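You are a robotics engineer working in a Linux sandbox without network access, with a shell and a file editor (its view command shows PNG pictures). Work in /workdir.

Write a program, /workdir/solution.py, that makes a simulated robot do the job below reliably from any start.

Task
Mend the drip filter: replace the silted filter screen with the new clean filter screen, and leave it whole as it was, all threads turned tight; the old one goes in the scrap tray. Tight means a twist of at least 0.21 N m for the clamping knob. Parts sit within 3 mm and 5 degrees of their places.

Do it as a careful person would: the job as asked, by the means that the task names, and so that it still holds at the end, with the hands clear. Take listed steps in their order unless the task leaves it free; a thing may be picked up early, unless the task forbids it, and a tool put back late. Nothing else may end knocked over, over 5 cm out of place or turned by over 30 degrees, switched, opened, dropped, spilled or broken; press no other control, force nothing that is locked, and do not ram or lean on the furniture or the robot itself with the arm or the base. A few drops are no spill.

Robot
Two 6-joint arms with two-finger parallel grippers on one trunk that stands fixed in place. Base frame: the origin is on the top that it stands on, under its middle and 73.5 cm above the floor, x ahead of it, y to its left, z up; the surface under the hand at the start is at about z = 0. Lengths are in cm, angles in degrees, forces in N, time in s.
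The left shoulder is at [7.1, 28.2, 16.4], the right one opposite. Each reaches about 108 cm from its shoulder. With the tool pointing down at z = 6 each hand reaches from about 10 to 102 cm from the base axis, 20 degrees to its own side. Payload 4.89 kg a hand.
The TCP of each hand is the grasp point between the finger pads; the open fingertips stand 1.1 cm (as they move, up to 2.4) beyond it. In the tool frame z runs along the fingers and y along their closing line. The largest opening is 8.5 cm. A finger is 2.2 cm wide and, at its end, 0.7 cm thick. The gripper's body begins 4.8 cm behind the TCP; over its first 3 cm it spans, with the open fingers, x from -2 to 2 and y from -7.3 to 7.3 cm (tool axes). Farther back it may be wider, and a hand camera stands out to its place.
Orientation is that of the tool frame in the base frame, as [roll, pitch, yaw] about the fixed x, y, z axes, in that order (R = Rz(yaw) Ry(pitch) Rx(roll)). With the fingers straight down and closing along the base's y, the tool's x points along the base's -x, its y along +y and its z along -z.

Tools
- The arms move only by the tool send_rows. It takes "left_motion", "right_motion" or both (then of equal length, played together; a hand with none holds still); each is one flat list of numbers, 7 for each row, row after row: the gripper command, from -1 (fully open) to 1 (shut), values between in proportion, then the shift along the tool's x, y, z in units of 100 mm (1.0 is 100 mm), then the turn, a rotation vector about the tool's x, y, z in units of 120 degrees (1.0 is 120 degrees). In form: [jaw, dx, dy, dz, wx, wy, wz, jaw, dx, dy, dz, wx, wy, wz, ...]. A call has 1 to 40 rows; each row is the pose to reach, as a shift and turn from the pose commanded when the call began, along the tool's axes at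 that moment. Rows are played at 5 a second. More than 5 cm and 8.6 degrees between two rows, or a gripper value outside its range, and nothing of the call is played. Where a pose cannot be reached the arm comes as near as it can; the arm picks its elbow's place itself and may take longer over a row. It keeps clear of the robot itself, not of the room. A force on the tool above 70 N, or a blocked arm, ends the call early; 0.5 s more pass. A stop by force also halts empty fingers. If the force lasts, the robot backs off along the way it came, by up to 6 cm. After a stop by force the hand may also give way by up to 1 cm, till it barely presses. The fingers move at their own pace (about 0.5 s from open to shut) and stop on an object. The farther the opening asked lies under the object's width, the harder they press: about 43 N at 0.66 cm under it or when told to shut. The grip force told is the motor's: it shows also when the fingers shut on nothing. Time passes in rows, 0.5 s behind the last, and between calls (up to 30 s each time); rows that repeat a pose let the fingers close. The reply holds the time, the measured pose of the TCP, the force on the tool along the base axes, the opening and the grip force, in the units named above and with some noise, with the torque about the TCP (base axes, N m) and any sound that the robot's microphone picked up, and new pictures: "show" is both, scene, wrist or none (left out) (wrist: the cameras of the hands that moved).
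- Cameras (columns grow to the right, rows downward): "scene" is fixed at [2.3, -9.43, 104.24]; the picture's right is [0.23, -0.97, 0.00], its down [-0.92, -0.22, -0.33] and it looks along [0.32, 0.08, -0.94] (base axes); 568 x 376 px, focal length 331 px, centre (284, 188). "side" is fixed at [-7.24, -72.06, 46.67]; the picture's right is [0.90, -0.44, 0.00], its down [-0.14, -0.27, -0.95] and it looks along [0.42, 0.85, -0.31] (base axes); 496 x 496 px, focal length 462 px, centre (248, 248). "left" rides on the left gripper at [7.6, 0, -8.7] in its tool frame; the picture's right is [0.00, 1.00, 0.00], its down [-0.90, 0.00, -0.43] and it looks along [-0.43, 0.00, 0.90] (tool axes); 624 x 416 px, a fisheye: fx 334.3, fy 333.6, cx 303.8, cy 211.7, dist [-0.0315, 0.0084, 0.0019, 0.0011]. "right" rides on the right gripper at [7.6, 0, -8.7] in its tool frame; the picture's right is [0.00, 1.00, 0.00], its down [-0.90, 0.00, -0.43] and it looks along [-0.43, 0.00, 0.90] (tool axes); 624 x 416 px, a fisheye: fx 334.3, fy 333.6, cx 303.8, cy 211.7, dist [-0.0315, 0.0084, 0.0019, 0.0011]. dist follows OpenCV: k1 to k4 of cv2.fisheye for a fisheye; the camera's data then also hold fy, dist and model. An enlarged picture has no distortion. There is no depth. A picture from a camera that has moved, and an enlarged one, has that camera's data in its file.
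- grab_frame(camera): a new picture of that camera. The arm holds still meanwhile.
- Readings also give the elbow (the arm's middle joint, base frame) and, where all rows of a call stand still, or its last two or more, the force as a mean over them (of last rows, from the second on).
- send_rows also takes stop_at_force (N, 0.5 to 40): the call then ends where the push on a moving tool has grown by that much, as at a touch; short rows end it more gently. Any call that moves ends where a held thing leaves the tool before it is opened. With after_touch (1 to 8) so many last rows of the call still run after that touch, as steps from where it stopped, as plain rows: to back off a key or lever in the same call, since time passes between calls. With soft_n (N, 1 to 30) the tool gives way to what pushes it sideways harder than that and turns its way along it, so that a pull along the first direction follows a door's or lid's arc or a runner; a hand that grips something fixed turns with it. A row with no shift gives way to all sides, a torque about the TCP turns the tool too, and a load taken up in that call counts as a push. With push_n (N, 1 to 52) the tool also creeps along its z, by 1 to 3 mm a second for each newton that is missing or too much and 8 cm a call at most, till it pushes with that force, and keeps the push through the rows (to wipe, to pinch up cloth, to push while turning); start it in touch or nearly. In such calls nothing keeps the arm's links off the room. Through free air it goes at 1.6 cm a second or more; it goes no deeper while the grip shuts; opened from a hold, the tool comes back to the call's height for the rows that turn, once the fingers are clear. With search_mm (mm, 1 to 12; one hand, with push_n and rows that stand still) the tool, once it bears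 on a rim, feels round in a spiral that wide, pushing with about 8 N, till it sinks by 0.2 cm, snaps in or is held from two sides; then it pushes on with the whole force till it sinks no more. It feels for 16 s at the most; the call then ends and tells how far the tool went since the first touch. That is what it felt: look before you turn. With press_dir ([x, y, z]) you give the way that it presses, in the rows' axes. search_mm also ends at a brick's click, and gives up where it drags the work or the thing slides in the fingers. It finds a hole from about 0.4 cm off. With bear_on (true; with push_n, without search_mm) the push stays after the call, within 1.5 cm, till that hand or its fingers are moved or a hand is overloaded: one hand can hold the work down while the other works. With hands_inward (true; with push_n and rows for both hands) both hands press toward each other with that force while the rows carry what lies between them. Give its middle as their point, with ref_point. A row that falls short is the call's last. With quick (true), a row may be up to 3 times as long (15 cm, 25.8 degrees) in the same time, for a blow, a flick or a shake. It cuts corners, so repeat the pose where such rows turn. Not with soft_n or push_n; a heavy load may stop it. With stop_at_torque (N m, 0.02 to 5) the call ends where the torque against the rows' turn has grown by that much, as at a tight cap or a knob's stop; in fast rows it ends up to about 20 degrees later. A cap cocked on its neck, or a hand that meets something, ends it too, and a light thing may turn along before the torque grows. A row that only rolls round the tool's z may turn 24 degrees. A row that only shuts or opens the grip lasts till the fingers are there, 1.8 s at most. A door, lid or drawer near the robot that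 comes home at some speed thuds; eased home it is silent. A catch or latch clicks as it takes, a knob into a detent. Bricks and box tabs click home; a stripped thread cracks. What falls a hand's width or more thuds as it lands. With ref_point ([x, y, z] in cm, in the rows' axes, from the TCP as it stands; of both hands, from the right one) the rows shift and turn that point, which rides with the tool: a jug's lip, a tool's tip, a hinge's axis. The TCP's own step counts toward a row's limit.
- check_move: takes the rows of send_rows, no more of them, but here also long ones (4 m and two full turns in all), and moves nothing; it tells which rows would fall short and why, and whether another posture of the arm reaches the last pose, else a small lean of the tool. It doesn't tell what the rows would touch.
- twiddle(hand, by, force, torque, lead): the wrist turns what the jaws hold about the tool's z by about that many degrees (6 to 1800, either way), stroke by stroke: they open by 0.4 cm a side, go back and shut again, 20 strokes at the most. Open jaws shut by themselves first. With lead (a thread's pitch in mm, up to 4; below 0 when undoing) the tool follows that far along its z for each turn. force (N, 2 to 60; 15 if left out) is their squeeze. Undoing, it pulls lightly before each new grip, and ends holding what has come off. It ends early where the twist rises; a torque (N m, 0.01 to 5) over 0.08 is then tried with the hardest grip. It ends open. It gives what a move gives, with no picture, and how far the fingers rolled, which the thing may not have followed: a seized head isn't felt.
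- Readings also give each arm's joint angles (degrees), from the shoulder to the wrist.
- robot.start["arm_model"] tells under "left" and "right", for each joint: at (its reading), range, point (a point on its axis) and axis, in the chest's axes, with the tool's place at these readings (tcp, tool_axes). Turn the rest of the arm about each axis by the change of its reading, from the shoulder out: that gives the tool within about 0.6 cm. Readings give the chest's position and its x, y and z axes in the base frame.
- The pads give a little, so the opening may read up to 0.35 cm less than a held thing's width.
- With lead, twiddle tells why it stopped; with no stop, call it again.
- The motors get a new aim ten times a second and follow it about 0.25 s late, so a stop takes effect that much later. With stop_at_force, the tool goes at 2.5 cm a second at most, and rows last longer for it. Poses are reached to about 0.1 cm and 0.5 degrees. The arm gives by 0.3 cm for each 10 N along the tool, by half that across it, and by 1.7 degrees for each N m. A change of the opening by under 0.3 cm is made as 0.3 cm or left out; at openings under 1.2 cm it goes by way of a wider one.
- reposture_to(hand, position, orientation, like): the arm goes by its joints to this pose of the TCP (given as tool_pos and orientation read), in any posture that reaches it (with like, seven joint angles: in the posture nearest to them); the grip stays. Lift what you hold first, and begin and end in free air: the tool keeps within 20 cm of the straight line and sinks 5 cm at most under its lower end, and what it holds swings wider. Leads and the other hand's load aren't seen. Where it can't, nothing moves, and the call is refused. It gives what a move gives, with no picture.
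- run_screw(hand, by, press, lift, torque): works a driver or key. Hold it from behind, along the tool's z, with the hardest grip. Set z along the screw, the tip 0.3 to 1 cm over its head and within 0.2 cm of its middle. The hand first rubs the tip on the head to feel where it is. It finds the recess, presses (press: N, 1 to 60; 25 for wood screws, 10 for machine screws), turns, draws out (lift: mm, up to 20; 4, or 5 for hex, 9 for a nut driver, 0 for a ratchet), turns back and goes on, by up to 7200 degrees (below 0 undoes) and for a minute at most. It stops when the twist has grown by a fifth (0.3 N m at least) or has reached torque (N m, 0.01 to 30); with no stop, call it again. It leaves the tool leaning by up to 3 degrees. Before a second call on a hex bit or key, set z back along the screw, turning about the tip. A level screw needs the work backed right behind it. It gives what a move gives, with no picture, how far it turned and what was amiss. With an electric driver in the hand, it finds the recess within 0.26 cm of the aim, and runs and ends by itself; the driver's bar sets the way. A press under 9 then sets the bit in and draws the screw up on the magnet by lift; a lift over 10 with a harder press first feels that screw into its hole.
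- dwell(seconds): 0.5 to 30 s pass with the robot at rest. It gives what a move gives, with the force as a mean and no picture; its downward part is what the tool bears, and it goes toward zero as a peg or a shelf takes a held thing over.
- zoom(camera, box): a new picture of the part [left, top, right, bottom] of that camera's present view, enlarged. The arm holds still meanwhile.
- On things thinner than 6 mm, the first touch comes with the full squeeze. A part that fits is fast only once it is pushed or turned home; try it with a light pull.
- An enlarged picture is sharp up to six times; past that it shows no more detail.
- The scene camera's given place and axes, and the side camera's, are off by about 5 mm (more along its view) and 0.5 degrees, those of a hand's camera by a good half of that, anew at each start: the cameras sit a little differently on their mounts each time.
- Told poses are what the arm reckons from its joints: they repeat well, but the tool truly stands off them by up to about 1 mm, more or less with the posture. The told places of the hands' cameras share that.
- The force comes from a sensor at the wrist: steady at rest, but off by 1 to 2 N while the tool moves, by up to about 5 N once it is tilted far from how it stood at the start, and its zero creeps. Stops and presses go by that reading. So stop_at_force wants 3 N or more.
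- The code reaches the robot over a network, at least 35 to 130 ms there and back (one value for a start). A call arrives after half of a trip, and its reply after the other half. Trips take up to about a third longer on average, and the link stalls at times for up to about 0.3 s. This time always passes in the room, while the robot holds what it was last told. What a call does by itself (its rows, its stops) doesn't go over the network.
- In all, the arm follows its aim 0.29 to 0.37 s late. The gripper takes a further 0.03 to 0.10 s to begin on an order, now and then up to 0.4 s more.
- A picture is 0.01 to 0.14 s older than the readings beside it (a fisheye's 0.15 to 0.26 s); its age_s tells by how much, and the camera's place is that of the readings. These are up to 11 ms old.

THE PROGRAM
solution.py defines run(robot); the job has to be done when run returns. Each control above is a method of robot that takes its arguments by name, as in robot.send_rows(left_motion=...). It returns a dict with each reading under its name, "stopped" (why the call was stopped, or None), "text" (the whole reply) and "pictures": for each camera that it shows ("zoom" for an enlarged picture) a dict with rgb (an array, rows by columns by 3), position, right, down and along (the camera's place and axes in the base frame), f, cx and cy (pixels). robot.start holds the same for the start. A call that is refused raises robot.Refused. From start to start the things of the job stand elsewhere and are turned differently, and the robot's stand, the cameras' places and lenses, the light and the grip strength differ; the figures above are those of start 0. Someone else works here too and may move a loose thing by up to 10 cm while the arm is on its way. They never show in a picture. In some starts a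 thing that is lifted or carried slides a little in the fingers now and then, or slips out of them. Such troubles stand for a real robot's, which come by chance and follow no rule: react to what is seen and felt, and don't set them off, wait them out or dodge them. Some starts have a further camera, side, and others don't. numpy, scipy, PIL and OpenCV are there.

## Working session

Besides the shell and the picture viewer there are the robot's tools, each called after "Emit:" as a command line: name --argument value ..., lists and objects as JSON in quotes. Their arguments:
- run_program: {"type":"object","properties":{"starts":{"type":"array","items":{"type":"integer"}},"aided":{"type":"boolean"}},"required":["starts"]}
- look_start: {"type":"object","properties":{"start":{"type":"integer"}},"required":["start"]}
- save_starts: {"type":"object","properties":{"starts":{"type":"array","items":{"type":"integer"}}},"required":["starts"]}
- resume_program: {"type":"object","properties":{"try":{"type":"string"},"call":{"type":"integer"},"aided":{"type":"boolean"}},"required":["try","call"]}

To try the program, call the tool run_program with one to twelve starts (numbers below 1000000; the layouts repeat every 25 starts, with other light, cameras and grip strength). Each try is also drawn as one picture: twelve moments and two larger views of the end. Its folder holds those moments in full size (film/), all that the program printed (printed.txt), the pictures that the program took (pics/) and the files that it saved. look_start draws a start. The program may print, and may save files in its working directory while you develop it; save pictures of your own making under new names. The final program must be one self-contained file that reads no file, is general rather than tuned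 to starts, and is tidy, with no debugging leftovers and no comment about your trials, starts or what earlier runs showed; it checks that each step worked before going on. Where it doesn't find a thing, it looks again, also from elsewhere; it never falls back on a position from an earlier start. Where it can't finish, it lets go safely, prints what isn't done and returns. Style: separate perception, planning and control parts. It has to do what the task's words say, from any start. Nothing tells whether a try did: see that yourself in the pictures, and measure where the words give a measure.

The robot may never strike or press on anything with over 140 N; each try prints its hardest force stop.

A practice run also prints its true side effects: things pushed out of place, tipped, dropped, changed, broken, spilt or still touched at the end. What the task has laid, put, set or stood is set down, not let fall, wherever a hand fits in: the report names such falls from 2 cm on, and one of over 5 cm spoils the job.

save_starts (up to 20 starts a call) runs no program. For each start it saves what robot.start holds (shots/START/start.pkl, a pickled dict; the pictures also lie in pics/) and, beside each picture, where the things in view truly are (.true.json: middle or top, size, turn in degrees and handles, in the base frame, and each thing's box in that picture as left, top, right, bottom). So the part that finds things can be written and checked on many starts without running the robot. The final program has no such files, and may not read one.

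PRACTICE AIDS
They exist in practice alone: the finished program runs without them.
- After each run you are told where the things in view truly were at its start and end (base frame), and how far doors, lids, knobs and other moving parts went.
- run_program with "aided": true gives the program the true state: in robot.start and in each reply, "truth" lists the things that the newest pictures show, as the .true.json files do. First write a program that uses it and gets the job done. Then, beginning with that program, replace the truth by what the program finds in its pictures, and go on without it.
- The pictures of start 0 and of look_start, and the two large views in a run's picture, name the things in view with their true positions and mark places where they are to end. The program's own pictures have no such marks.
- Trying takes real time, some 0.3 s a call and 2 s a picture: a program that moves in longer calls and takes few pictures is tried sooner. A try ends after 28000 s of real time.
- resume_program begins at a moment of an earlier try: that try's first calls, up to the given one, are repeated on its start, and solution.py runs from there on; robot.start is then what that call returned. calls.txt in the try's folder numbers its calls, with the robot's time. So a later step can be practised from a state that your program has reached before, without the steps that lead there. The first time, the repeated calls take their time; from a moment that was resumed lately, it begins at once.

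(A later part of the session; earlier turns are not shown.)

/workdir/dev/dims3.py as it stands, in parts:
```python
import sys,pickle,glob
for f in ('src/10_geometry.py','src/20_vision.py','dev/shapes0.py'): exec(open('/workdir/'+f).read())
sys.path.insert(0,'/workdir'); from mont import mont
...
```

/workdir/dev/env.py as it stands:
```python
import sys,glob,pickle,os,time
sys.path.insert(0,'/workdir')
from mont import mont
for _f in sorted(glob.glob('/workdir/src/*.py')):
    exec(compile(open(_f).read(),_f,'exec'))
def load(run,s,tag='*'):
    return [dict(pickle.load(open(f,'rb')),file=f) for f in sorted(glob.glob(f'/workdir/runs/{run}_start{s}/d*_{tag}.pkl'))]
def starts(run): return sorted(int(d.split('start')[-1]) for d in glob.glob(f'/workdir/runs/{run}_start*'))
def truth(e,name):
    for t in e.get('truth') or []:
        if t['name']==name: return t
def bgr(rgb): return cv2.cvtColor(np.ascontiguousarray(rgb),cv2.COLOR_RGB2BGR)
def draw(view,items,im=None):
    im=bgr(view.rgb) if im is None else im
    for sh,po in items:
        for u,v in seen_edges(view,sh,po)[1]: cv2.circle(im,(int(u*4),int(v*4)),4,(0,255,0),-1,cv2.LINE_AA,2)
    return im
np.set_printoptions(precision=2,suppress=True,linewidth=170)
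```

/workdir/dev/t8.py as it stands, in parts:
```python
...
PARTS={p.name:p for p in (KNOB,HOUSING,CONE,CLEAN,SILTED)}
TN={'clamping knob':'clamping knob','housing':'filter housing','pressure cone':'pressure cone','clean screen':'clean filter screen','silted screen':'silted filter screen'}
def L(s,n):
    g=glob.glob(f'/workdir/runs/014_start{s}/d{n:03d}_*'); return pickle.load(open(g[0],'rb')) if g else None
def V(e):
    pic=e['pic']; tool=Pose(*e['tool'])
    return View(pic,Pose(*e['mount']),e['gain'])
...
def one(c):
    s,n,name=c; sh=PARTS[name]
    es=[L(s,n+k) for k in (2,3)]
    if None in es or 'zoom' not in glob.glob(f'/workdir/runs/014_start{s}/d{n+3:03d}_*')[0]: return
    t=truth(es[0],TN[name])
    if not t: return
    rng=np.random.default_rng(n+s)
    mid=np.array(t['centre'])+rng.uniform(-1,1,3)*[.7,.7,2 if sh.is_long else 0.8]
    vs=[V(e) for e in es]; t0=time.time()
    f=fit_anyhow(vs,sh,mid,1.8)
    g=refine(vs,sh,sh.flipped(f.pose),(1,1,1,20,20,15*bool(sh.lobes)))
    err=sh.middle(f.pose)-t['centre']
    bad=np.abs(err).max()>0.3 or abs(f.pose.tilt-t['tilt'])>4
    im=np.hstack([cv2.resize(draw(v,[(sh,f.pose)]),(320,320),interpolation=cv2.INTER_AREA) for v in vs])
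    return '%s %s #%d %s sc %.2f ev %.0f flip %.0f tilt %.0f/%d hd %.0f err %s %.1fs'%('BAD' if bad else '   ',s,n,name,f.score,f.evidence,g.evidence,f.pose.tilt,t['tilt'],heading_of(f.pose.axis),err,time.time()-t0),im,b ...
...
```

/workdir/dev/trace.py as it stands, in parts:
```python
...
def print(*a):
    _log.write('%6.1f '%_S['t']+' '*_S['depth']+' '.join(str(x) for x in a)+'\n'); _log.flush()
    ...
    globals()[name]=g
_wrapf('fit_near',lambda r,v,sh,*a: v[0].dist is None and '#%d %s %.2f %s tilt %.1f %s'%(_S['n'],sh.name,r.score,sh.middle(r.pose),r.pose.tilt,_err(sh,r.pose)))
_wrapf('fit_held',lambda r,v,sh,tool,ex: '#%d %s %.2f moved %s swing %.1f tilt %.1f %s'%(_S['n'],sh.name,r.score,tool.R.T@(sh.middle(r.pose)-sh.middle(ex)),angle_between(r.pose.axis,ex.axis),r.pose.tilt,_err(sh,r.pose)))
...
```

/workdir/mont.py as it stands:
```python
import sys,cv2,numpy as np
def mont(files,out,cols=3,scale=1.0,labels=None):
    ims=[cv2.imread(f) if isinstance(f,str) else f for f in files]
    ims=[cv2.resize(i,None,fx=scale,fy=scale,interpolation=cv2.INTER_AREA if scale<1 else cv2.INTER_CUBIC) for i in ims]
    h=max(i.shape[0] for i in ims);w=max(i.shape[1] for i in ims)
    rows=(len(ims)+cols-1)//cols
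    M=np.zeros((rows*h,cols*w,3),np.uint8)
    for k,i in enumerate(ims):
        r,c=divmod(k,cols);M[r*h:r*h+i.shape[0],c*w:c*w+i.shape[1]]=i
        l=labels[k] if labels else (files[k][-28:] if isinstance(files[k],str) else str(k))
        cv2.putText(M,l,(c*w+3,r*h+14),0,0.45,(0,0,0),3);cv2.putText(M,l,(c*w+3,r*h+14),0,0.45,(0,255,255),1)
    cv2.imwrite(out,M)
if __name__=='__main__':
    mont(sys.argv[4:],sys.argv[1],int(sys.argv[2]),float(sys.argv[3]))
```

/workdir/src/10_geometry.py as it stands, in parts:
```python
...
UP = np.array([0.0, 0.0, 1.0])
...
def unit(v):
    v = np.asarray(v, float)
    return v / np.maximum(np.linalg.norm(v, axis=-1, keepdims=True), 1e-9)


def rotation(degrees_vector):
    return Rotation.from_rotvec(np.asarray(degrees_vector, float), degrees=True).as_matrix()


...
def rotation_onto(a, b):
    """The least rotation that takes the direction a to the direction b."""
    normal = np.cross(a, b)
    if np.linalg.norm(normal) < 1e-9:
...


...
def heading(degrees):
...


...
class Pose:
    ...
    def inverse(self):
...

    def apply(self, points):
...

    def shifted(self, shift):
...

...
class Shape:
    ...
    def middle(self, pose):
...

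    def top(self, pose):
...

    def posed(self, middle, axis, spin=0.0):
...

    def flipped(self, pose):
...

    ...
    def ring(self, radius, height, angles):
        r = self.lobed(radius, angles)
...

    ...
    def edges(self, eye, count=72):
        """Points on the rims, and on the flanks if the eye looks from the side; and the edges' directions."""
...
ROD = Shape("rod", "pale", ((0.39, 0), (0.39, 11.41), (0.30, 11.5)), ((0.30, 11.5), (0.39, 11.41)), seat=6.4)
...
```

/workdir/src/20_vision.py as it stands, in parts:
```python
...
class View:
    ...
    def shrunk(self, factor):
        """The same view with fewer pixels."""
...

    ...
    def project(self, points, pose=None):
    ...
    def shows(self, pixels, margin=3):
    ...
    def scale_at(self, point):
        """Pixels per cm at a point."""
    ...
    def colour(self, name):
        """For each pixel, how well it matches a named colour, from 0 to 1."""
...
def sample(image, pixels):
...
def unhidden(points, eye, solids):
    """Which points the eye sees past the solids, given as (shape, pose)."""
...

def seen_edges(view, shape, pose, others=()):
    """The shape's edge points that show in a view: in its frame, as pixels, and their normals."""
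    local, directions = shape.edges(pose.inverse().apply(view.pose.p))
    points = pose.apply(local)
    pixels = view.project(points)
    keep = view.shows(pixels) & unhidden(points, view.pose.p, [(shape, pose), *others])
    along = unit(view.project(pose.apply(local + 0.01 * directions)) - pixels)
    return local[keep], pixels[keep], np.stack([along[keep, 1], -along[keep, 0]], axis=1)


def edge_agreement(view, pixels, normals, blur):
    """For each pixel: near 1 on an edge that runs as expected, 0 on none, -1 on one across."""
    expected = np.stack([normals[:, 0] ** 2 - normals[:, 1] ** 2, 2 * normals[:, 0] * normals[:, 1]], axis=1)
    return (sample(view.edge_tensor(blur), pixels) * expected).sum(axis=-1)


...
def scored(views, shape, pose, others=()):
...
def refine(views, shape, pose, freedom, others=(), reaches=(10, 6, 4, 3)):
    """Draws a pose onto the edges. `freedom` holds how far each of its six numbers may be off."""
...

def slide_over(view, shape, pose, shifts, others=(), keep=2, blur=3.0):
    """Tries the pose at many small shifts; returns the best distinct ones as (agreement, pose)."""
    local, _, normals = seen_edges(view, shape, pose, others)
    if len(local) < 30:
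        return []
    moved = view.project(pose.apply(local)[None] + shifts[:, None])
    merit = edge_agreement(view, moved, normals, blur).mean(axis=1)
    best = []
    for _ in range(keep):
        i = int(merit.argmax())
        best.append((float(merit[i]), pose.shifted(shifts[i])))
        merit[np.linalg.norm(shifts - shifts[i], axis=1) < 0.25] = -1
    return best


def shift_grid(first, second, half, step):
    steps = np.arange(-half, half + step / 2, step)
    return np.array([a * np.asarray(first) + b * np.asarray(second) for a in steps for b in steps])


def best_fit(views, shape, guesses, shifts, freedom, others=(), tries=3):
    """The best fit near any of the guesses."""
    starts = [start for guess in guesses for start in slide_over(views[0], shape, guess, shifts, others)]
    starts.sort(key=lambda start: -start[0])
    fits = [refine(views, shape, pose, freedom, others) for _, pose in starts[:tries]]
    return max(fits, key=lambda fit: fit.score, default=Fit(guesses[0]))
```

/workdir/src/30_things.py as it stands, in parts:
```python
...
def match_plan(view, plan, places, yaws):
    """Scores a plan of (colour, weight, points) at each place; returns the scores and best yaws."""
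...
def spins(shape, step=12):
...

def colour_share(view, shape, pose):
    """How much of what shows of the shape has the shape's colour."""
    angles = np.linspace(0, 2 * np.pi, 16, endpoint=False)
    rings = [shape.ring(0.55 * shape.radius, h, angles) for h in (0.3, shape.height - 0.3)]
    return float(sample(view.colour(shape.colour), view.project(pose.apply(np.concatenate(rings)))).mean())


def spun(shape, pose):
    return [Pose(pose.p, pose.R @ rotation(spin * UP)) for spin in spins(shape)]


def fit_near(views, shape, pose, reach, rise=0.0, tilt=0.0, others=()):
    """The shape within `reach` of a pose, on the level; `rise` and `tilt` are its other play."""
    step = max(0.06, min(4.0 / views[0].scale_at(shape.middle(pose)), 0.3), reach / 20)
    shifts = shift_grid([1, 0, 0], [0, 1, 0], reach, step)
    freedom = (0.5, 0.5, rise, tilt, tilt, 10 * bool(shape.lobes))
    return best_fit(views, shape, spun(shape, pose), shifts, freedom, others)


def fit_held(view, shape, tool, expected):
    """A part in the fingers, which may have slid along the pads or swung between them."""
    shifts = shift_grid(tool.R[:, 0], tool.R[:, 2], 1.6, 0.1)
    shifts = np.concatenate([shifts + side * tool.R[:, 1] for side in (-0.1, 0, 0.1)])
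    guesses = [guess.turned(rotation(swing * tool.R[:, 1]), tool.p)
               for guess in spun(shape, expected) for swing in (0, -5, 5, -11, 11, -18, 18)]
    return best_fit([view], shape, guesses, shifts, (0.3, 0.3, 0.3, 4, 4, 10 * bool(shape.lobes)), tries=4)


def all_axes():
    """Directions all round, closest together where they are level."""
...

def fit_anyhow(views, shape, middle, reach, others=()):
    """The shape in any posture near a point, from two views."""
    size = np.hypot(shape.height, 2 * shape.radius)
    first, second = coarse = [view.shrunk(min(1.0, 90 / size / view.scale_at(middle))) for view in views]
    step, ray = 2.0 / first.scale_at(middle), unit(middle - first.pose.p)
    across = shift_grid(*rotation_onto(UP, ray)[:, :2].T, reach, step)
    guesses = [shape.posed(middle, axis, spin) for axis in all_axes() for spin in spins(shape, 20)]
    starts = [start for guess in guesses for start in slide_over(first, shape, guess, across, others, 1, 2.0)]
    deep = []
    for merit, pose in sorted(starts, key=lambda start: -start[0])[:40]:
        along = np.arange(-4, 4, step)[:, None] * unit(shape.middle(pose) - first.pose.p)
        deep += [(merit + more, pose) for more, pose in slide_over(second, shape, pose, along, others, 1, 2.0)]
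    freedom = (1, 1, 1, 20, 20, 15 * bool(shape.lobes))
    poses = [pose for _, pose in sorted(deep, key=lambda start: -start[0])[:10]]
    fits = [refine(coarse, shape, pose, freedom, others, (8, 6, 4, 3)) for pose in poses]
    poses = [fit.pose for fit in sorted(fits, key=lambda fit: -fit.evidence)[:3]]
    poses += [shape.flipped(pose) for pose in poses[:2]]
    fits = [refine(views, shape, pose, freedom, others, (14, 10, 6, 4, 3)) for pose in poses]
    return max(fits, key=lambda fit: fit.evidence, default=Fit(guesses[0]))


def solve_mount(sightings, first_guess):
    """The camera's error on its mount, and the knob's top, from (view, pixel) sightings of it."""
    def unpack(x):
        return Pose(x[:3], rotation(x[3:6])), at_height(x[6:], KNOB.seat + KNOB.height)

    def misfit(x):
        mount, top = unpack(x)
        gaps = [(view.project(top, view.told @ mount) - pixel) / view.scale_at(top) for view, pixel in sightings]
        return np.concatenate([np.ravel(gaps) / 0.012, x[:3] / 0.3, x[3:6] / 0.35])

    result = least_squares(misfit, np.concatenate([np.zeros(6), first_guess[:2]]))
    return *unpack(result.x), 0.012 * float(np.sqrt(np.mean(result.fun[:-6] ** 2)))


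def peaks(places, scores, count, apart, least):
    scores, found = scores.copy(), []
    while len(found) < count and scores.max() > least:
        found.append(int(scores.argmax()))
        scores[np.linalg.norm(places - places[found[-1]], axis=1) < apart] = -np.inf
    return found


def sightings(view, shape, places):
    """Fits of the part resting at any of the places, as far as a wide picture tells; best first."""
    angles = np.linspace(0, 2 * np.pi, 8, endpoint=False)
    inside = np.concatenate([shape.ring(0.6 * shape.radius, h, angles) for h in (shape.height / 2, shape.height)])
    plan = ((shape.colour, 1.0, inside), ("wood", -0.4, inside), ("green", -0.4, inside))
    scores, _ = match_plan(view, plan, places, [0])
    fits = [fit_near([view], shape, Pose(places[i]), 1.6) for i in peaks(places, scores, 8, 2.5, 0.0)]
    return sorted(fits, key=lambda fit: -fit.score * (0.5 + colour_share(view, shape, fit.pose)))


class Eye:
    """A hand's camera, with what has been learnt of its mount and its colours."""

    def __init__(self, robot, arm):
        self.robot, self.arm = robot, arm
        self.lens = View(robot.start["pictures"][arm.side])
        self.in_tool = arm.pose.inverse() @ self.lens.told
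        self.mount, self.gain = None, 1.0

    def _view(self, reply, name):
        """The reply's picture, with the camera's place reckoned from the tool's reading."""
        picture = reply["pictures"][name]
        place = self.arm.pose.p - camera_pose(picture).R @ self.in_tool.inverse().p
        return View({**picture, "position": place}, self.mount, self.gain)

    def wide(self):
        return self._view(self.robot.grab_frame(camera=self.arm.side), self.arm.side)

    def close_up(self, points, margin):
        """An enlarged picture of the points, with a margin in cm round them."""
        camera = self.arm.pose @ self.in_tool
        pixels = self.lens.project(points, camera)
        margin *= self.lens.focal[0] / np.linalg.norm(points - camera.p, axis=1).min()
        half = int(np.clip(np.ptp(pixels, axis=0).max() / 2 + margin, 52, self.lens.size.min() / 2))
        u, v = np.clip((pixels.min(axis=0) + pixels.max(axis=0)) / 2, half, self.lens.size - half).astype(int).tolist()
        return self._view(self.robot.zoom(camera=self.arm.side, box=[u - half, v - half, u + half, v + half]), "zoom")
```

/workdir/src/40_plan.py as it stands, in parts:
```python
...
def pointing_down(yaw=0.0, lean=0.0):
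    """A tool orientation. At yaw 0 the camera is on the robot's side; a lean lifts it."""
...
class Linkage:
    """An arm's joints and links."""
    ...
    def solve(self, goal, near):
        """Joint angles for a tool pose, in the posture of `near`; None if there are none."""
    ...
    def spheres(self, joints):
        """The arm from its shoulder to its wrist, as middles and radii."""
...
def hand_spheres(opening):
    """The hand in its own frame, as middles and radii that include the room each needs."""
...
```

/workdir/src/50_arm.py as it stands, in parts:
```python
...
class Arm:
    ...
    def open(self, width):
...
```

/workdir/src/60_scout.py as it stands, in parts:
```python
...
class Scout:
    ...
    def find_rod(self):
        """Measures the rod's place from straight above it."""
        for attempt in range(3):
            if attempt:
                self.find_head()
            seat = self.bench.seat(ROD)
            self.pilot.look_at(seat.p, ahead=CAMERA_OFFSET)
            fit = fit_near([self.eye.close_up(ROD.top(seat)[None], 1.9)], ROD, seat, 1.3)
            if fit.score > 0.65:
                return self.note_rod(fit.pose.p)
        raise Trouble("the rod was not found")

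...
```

View /workdir/v/a.png

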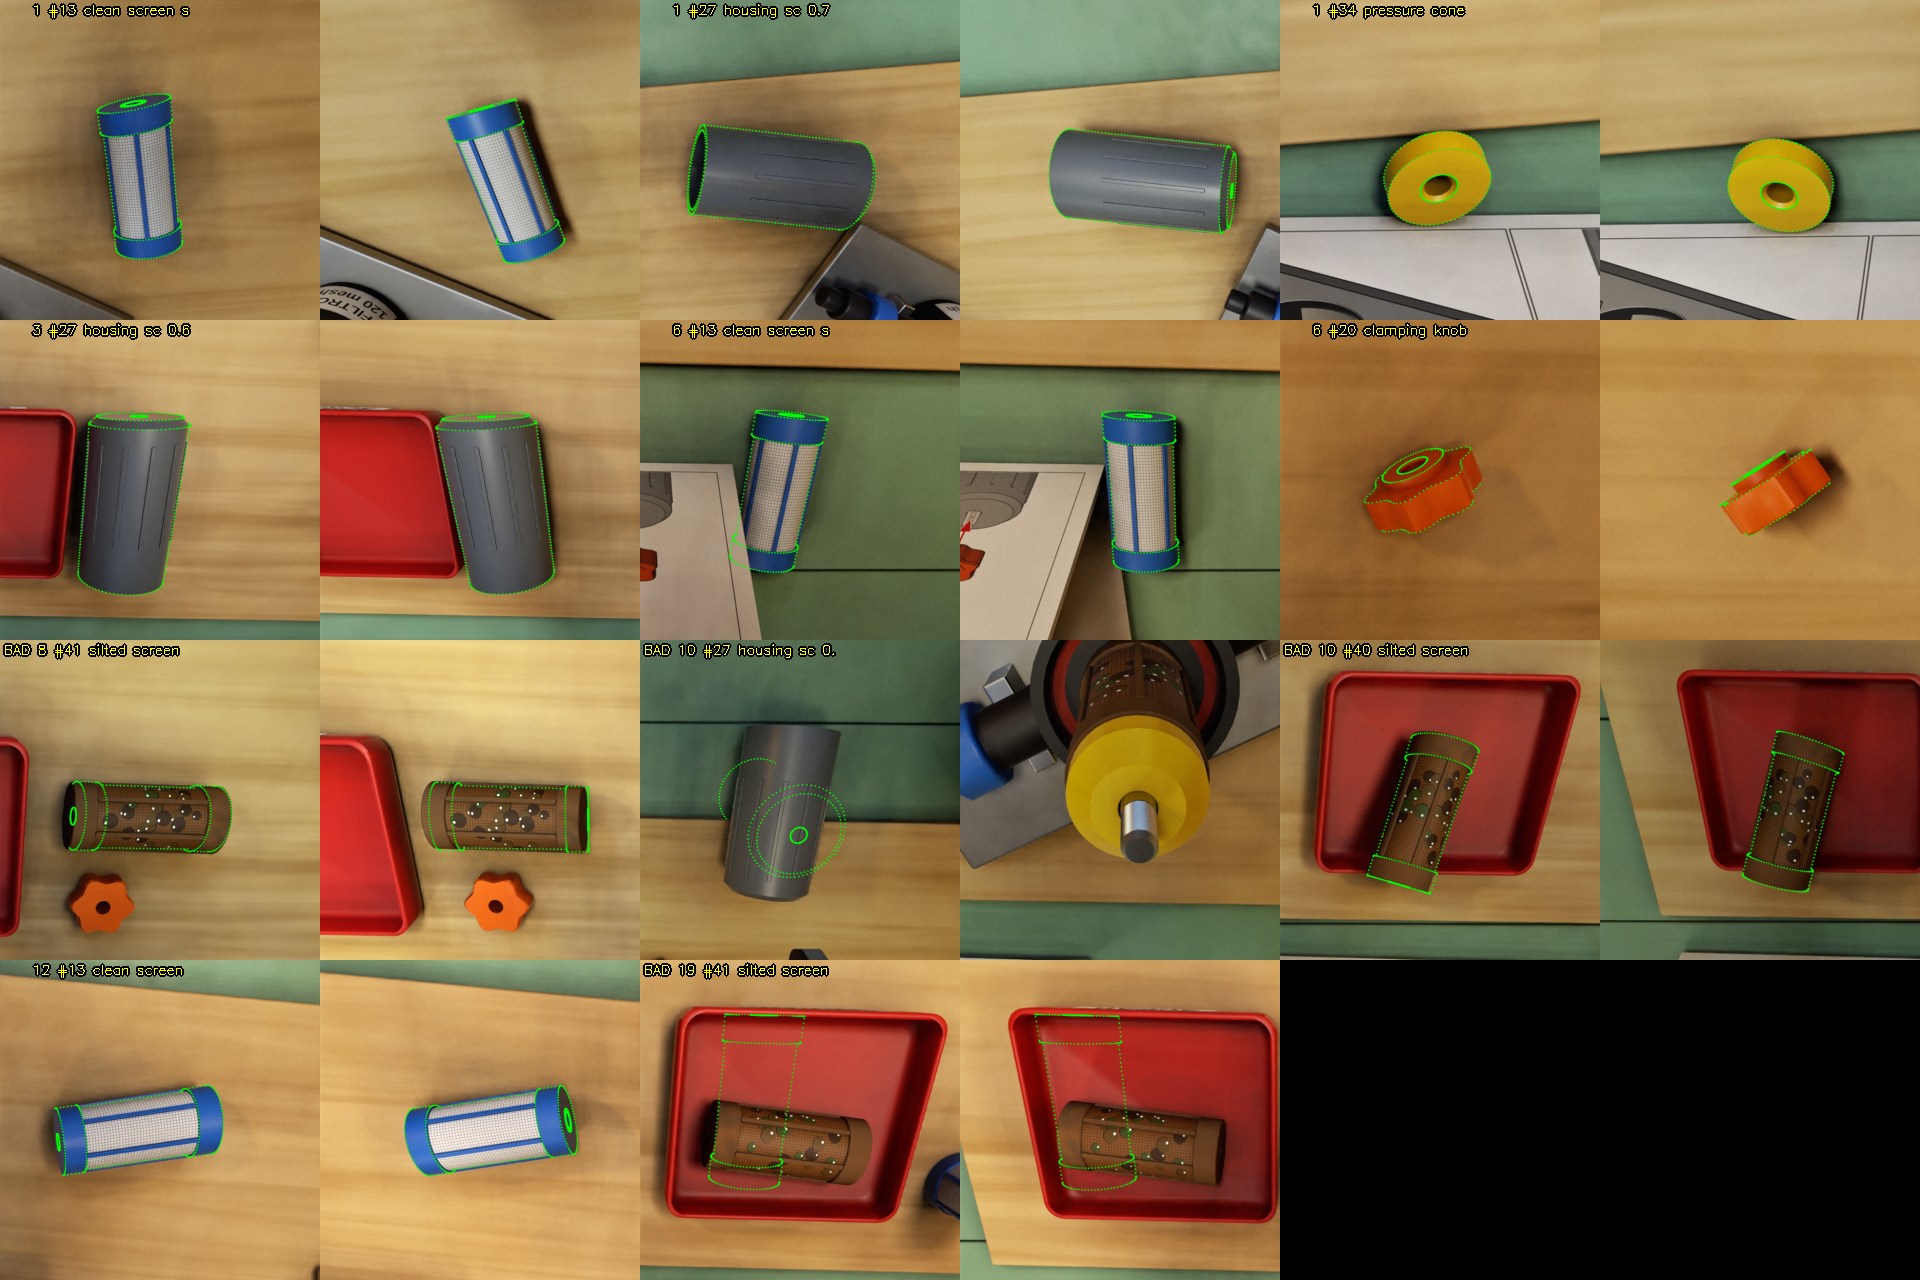

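```bash
cd /workdir && python3 - <<'EOF'
p='src/20_vision.py'; s=open(p).read()
a=s.index('def seen_edges'); b=s.index('def edge_agreement')
s=s[:a]+'''def seen_edges(view, shape, pose, others=()):
    """The shape's edge points that show in a view: in its frame, as pixels, and their normals."""
    local, directions = shape.edges(pose.inverse().apply(view.pose.p))
    points = pose.apply(local)
    pixels = view.project(points)
    along = (view.project(pose.apply(local + 0.01 * directions)) - pixels) / 0.01
    keep = view.shows(pixels) & (np.linalg.norm(along, axis=1) > 0.35 * view.scale_at(shape.middle(pose)))
    keep[keep] = unhidden(points[keep], view.pose.p, [(shape, pose), *others])
    return local[keep], pixels[keep], unit(np.stack([along[keep, 1], -along[keep, 0]], axis=1))


'''+s[b:]
a=s.index('def slide_over'); b=s.index('def shift_grid')
s=s[:a]+'''def agreement(view, shape, pose, shifts, others=(), blur=3.0):
    """How well the edges in a view agree with the pose, after each of many small shifts."""
    local, _, normals = seen_edges(view, shape, pose, others)
    if len(local) < 30:
        return np.full(len(shifts), -1.0)
    return edge_agreement(view, view.project(pose.apply(local) + shifts[:, None]), normals, blur).mean(axis=1)


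def colour_share(view, shape, pose, shifts=np.zeros((1, 3))):
    """How much of the shape's two ends has the shape's colour, after each of the shifts."""
    angles = np.linspace(0, 2 * np.pi, 8, endpoint=False)
    ends = np.concatenate([shape.ring(0.55 * shape.radius, h, angles) for h in (0.3, shape.height - 0.3)])
    return sample(view.colour(shape.colour), view.project(pose.apply(ends) + shifts[:, None])).mean(axis=1)


def peaks(places, scores, count, apart, least=-np.inf):
    """The indices of the best scores at places that lie apart."""
    scores, found = scores.copy(), []
    while len(found) < count and scores.max() > least:
        found.append(int(scores.argmax()))
        scores[np.linalg.norm(places - places[found[-1]], axis=1) < apart] = -np.inf
    return found


def best_of(candidates, count):
    """The poses of the best of some (merit, pose)."""
    return [pose for _, pose in sorted(candidates, key=lambda candidate: -candidate[0])[:count]]


'''+s[b:]
a=s.index('def best_fit')
s=s[:a]+'''def best_fit(view, shape, guesses, shifts, freedom, others=(), tries=3):
    """The best fit near any of the guesses."""
    candidates = []
    for guess in guesses:
        merits = agreement(view, shape, guess, shifts, others)
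        candidates += [(merits[i], guess.shifted(shifts[i])) for i in peaks(shifts, merits, 2, 0.25)]
    return max((refine([view], shape, pose, freedom, others) for pose in best_of(candidates, tries)),
               key=lambda fit: fit.score)


'''
open(p,'w').write(s)

p='src/30_things.py'; s=open(p).read()
a=s.index('def colour_share'); b=s.index('def spun'); s=s[:a]+s[b:]
a=s.index('def peaks'); b=s.index('def sightings'); s=s[:a]+s[b:]
s=s.replace("def fit_near(views, shape","def fit_near(view, shape").replace("4.0 / views[0].scale_at","4.0 / view.scale_at").replace("return best_fit(views, shape, spun","return best_fit(view, shape, spun").replace("best_fit([view]","best_fit(view")
a=s.index('def fit_anyhow'); b=s.index('def solve_mount')
s=s[:a]+'''def fit_anyhow(views, shape, middle, reach, others=()):
    """The shape in any posture near a point, from several views."""
    size = np.hypot(shape.height, 2 * shape.radius)
    first, *rest = coarse = [view.shrunk(min(1.0, 90 / size / view.scale_at(middle))) for view in views]
    step = 2.0 / first.scale_at(middle)

    def slid(views, pose, shifts):
        merits = sum(agreement(view, shape, pose, shifts, others, 2.0) + 0.4 * colour_share(view, shape, pose, shifts)
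                     for view in views)
        return merits.max(), pose.shifted(shifts[merits.argmax()])

    across = shift_grid(*rotation_onto(UP, unit(middle - first.pose.p))[:, :2].T, reach, step)
    guesses = [shape.posed(middle, axis, spin) for axis in all_axes() for spin in spins(shape, 20)]
    poses = best_of([slid([first], guess, across) for guess in guesses], 40)
    depths = np.arange(-4, 4, step)[:, None]
    poses = best_of([slid(coarse, pose, depths * unit(shape.middle(pose) - first.pose.p)) for pose in poses], 10)
    freedom = (1, 1, 1, 20, 20, 15 * bool(shape.lobes))
    fits = [refine(coarse, shape, pose, freedom, others, (8, 6, 4, 3)) for pose in poses]
    poses = best_of([(fit.evidence, fit.pose) for fit in fits], 3)
    poses += [shape.flipped(pose) for pose in poses[:2]]
    return max((refine(views, shape, pose, freedom, others, (14, 10, 6, 4, 3)) for pose in poses),
               key=lambda fit: fit.evidence if fit.count else -np.inf)


'''+s[b:]
s=s.replace("first, *rest = coarse = [view.shrunk(min(1.0, 90 / size / view.scale_at(middle))) for view in views]\n    step = 2.0 / first.scale_at(middle)","coarse = [view.shrunk(min(1.0, 90 / size / view.scale_at(middle))) for view in views]\n    first, step = coarse[0], 2.0 / coarse[0].scale_at(middle)")
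a=s.index('def sightings'); b=s.index('class Eye')
s=s[:a]+'''def sightings(view, shape, places, lying=False):
    """Fits of the part resting at any of the places, as far as a wide picture tells; best first."""
    angles = np.linspace(0, 2 * np.pi, 6, endpoint=False)
    ends = np.concatenate([shape.ring(0.6 * shape.radius, h, angles) for h in (0.6, shape.height - 0.3)])
    body = np.concatenate([shape.ring(0.6 * shape.radius, share * shape.height, angles) for share in (0.35, 0.65)])
    postures = [(Pose(np.zeros(3)), [0])]
    if lying and shape.is_long:
        postures.append((shape.posed(shape.radius * UP, heading(0)), np.arange(0, 180, 12)))
    fits = []
    for posture, yaws in postures:
        inside = posture.apply(np.concatenate([ends, body]))
        plan = ((shape.colour, 1.0, posture.apply(ends)), *((name, -0.5, inside) for name in ("wood", "green", "red")))
        scores, turns = match_plan(view, plan, places, yaws)
        for i in peaks(places, scores, 6, 2.5, 0.0):
            fits.append(fit_near(view, shape, Pose(places[i], rotation(turns[i] * UP)) @ posture, 1.6))
    return sorted(fits, key=lambda fit: -fit.score * (0.3 + colour_share(view, shape, fit.pose)[0]))


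'''+s[b:]
open(p,'w').write(s)
p='src/60_scout.py'; s=open(p).read()
s=s.replace("fit_near([self.eye.close_up(ROD.top(seat)[None], 1.9)]","fit_near(self.eye.close_up(ROD.top(seat)[None], 1.9)").replace("fit_near([view]","fit_near(view")
open(p,'w').write(s)
EOF
sed -i 's/es=\[L(s,n+k) for k in (2,3)\]/es=[L(s,n+k) for k in (1,2,3)]/; s/for v in vs\])$/for v in vs[1:]])/' dev/t8.py
sed -i 's/lambda r,v,sh,\*a: v\[0\].dist is None/lambda r,v,sh,*a: v.dist is None/' dev/trace.py
OMP_NUM_THREADS=1 python3 dev/t8.py | cut -c1-110
```

```text
    1 #13 clean screen sc 0.71 ev 276 flip 136 tilt 90/90 hd 13 err [-0.03 -0.05 -0.05] 2.0s
    1 #20 clamping knob sc 0.75 ev 162 flip -105 tilt 1/0 hd 175 err [ 0.06 -0.04 -0.01] 9.0s
    1 #27 housing sc 0.78 ev 241 flip 27 tilt 90/90 hd 83 err [-0.1  -0.04  0.01] 1.3s
    1 #34 pressure cone sc 0.84 ev 218 flip -16 tilt 153/153 hd -179 err [-0.   -0.01 -0.05] 3.5s
    1 #41 silted screen sc 0.72 ev 263 flip 162 tilt 180/180 hd 34 err [-0.02 -0.05 -0.02] 1.7s
    3 #13 clean screen sc 0.88 ev 327 flip 219 tilt 0/0 hd 77 err [-0.05 -0.04  0.02] 2.0s
    3 #20 clamping knob sc 0.81 ev 256 flip 57 tilt 180/180 hd -37 err [ 0.04 -0.03 -0.04] 8.9s
    3 #27 housing sc 0.73 ev 234 flip 23 tilt 90/90 hd -179 err [-0.02 -0.04 -0.01] 1.4s
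    3 #34 pressure cone sc 0.86 ev 249 flip -38 tilt 180/180 hd -90 err [-0.02 -0.01  0.02] 3.8s
    6 #13 clean screen sc 0.62 ev 187 flip 112 tilt 90/90 hd -5 err [-0.11 -0.05 -0.08] 1.7s
    6 #20 clamping knob sc 0.75 ev 182 flip -19 tilt 90/90 hd 29 err [-0.02 -0.1   0.02] 9.1s
    6 #27 housing sc 0.77 ev 236 flip 53 tilt 0/0 hd 44 err [-0.05 -0.07 -0.05] 1.2s
    6 #34 pressure cone sc 0.78 ev 248 flip -101 tilt 1/0 hd 46 err [-0.04 -0.08 -0.04] 3.8s
    6 #41 silted screen sc 0.79 ev 260 flip 153 tilt 0/0 hd 47 err [-0.04 -0.04  0.  ] 1.7s
    8 #13 clean screen sc 0.72 ev 204 flip 105 tilt 0/0 hd 57 err [ 0.02  0.01 -0.09] 1.7s
    8 #20 clamping knob sc 0.80 ev 190 flip -112 tilt 0/0 hd -178 err [ 0.09 -0.04 -0.08] 9.2s
    8 #27 housing sc 0.83 ev 284 flip 64 tilt 0/0 hd 48 err [ 0.07 -0.03 -0.08] 1.2s
    8 #34 pressure cone sc 0.65 ev 148 flip -104 tilt 0/0 hd 40 err [-0.07  0.06  0.04] 3.8s
BAD 8 #41 silted screen sc 0.38 ev -69 flip -67 tilt 99/90 hd -90 err [-0.12  0.1   0.49] 1.7s
    10 #13 clean screen sc 0.86 ev 315 flip 201 tilt 0/0 hd -67 err [ 0.06  0.03 -0.05] 1.7s
    10 #20 clamping knob sc 0.74 ev 155 flip -113 tilt 1/0 hd 169 err [-0.    0.07 -0.02] 9.0s
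BAD 10 #27 housing sc 0.00 ev -0 flip -0 tilt 68/81 hd 0 err [ 0.4  -0.46  0.  ] 0.6s
    10 #33 pressure cone sc 0.87 ev 317 flip -78 tilt 0/0 hd -129 err [-0.02  0.02 -0.08] 3.8s
BAD 10 #40 silted screen sc 0.59 ev 100 flip 84 tilt 108/74 hd 162 err [ 0.   -0.03  0.2 ] 1.7s
    12 #13 clean screen sc 0.74 ev 240 flip 195 tilt 90/90 hd -81 err [-0.   -0.02 -0.08] 1.8s
    12 #20 clamping knob sc 0.74 ev 155 flip -105 tilt 0/0 hd -175 err [ 0.05  0.01 -0.11] 8.9s
    12 #27 housing sc 0.83 ev 285 flip 64 tilt 0/0 hd -33 err [ 0.03  0.04 -0.13] 1.2s
    12 #34 pressure cone sc 0.93 ev 362 flip -84 tilt 0/0 hd -48 err [ 0.04  0.02 -0.09] 3.8s
    19 #13 clean screen sc 0.82 ev 285 flip 181 tilt 0/0 hd -77 err [ 0.04  0.02 -0.07] 1.7s
    19 #20 clamping knob sc 0.80 ev 189 flip -97 tilt 1/0 hd -141 err [ 0.05  0.07 -0.07] 8.7s
    19 #27 housing sc 0.80 ev 183 flip -125 tilt 180/180 hd 39 err [ 0.02  0.09 -0.19] 1.2s
    19 #34 pressure cone sc 0.88 ev 325 flip -94 tilt 0/0 hd -99 err [ 0.06  0.01 -0.1 ] 3.7s
    19 #41 silted screen sc 0.63 ev 149 flip 126 tilt 90/90 hd -97 err [ 0.06  0.04 -0.07] 1.9s
    20 #13 clean screen sc 0.52 ev 53 flip -36 tilt 0/0 hd 45 err [ 0.01  0.08 -0.1 ] 1.9s
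    20 #29 silted screen sc 0.77 ev 245 flip 143 tilt 0/0 hd -35 err [ 0.03  0.13 -0.09] 1.7s
```

```bash
cd /workdir && cat > dev/t9.py <<'EOF'
src=open('/workdir/dev/t8.py').read().split("if __name__")[0]; exec(src)
ims=[]
for s,n,name,ax in ((20,13,'clean screen',UP),(8,41,'silted screen',heading(-92))):
    sh=PARTS[name]; es=[L(s,n+k) for k in (1,2,3)]; t=truth(es[0],TN[name]); vs=[V(e) for e in es]
    f=refine(vs,sh,sh.posed(t['centre'],ax),(1,1,1,20,20,0))
    print(f.score,f.evidence,sh.middle(f.pose)-t['centre'],f.pose.tilt,[scored([v],sh,f.pose).score for v in vs])
    ims.append(np.hstack([draw(v,[(sh,f.pose)]) for v in vs]))
cv2.imwrite('/workdir/v/a.png',np.vstack(ims))
EOF
python3 dev/t9.py
```

```text
0.5189652544966503 52.82738494443414 [ 0.01  0.08 -0.1 ] 0.28822025885051883 [0.6601775832153467, 0.8862640371964348, 0.014832819937664195]
0.4652024824161345 12.678870335056153 [ 0.06 -0.05 -0.17] 89.76700090989728 [0.5581141971923553, 0.40269351559281147, 0.46444911348007384]
```

View /workdir/v/a.png

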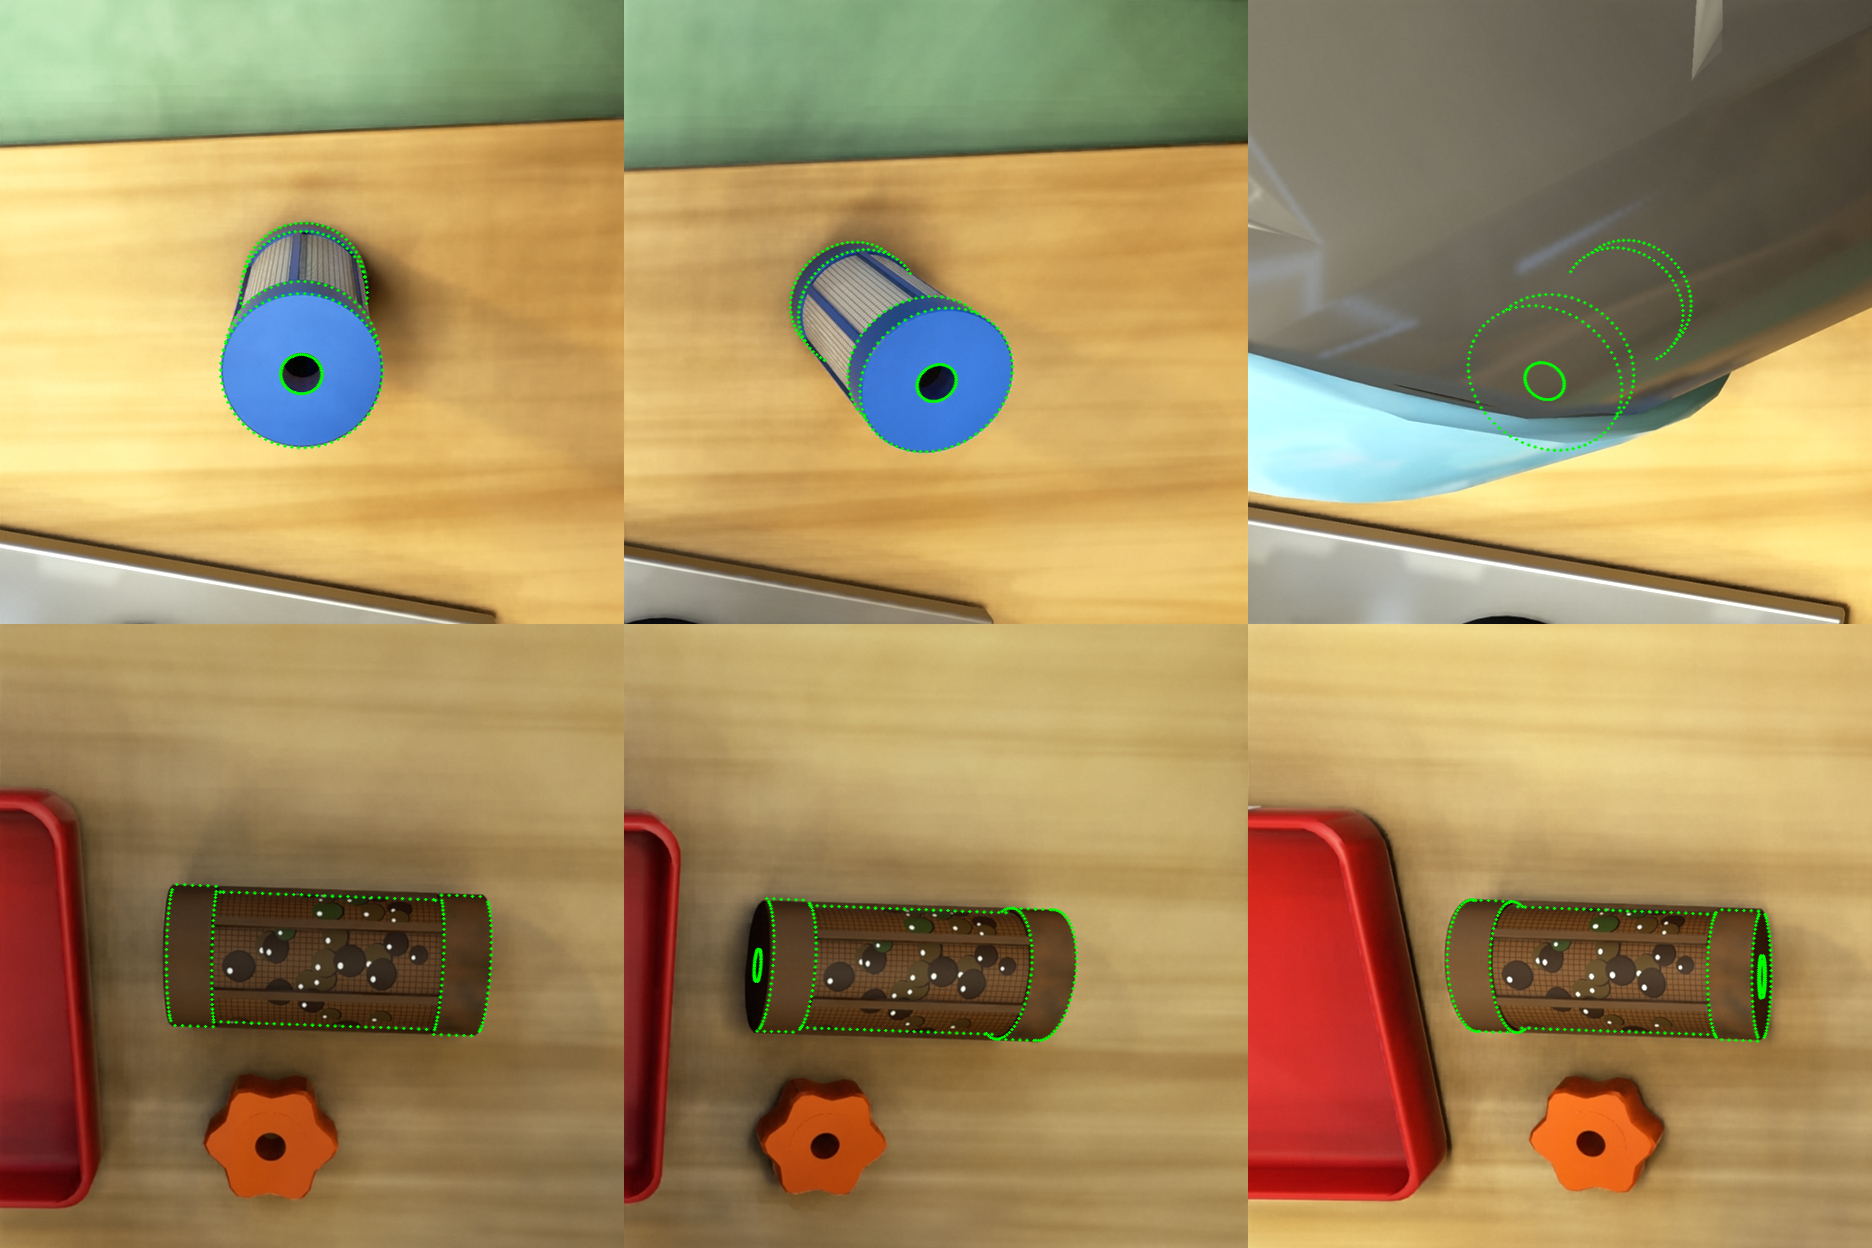

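```bash
cd /workdir && ls shots | head -30 | tr '\n' ' '; cat > dev/t10.py <<'EOF'
exec(open('/workdir/dev/env.py').read())
st=pickle.load(open(sorted(glob.glob('/workdir/shots/*/start.pkl'))[0],'rb'))
lk=Linkage(st,'left'); j0=np.array(st['left_joint angles'])
print(lk.range.T)
for p in ((20,25,22.4),(20,16,22.4),(20,34,22.4),(24,34,22.4),(28,38,22.4),(12.3,20.9,22.4),(12.3,29.9,22.4),(24,20,22.4),(19,-10,10)):
  for yaw in (0,45,-45,-90,90):
    tool=Pose(np.array(p,float),pointing_down(yaw)); j=lk.solve(tool,j0)
    if j is None: print(p,yaw,None,end='; '); continue
    m,r=lk.spheres(j); hm,hr=hand_spheres(5.0); hm=tool.apply(hm)
    d=np.linalg.norm(hm[:,None]-m[None,:6],axis=2)-hr[:,None]-r[None,:6]
    print(p if yaw==0 else '',yaw,'%.1f'%d.min(),end='; ')
  print(m[0],m[5],j)
EOF
python3 dev/t10.py
```

```text
0 1 10 11 12 13 14 15 16 17 18 19 2 20 21 22 23 24 3 4 5 6 7 8 9 [[-170.  -95.    0.    2.  -66. -170. -175.]
 [ 170.  112.    0.  164.  273.  170.  175.]]
(20, 25, 22.4) 0 7.8;  45 6.8;  -45 7.5;  -90 6.6;  90 6.6; [ 2.9  28.55 16.41] [-27.99  35.67  44.72] [ 12.99 -48.24   0.   135.48  87.24  89.98 102.97]
(20, 16, 22.4) 0 14.8;  45 14.6;  -45 13.5;  -90 15.3;  90 15.3; [-1.86 30.66 16.41] [-20.31  43.44  52.5 ] [ 34.73 -31.87   0.   130.53  98.65  90.   124.72]
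(20, 34, 22.4) 0 -0.1;  45 0.4;  -45 -1.1;  -90 -1.0;  90 -1.0; [12.11 29.62 16.41] [-22.28  12.66  34.74] [-26.26 -64.46   0.   136.83  72.38  90.03  63.74]
(24, 34, 22.4) 0 5.1;  45 5.0;  -45 3.8;  -90 3.8;  90 3.8; [10.46 28.94 16.41] [-22.09  17.82  41.37] [-18.86 -54.04   0.   136.36  82.32  90.    71.14]
(28, 38, 22.4) 0 8.1;  45 8.2;  -45 7.1;  -90 7.1;  90 7.2; [12.14 29.64 16.41] [-15.85  15.72  45.2 ] [-26.43 -47.36   0.   135.31  87.95  90.02  63.57]
(12.3, 20.9, 22.4) 0 7.4;  45 6.6;  -45 7.7;  -90 6.8;  90 6.8; [-2.09 30.82 16.41] [-27.76  49.4   44.74] [ 35.9  -48.2    0.   135.47  87.27  89.99 125.9 ]
(12.3, 29.9, 22.4) 0 -3.7;  45 -3.6;  -45 -4.4;  -90 -4.4;  90 -4.4; [ 9.66 28.69 16.41] [-30.    17.78  27.1 ] [-15.38 -75.44   0.   135.59  60.15  90.05  74.62]
(24, 20, 22.4) 0 13.0;  45 13.7;  -45 13.1;  -90 13.7;  90 13.7; [ 0.7  29.26 16.41] [-21.29  38.4   51.62] [ 22.59 -34.08   0.   131.42  97.34  90.   112.59]
(19, -10, 10) 0 32.5;  45 32.5;  -45 31.2;  -90 32.0;  90 32.5; [-6.13 35.41 16.41] [-1.14 26.23 57.61] [ 61.5   14.22   0.   112.44 126.66  90.   151.49]
```

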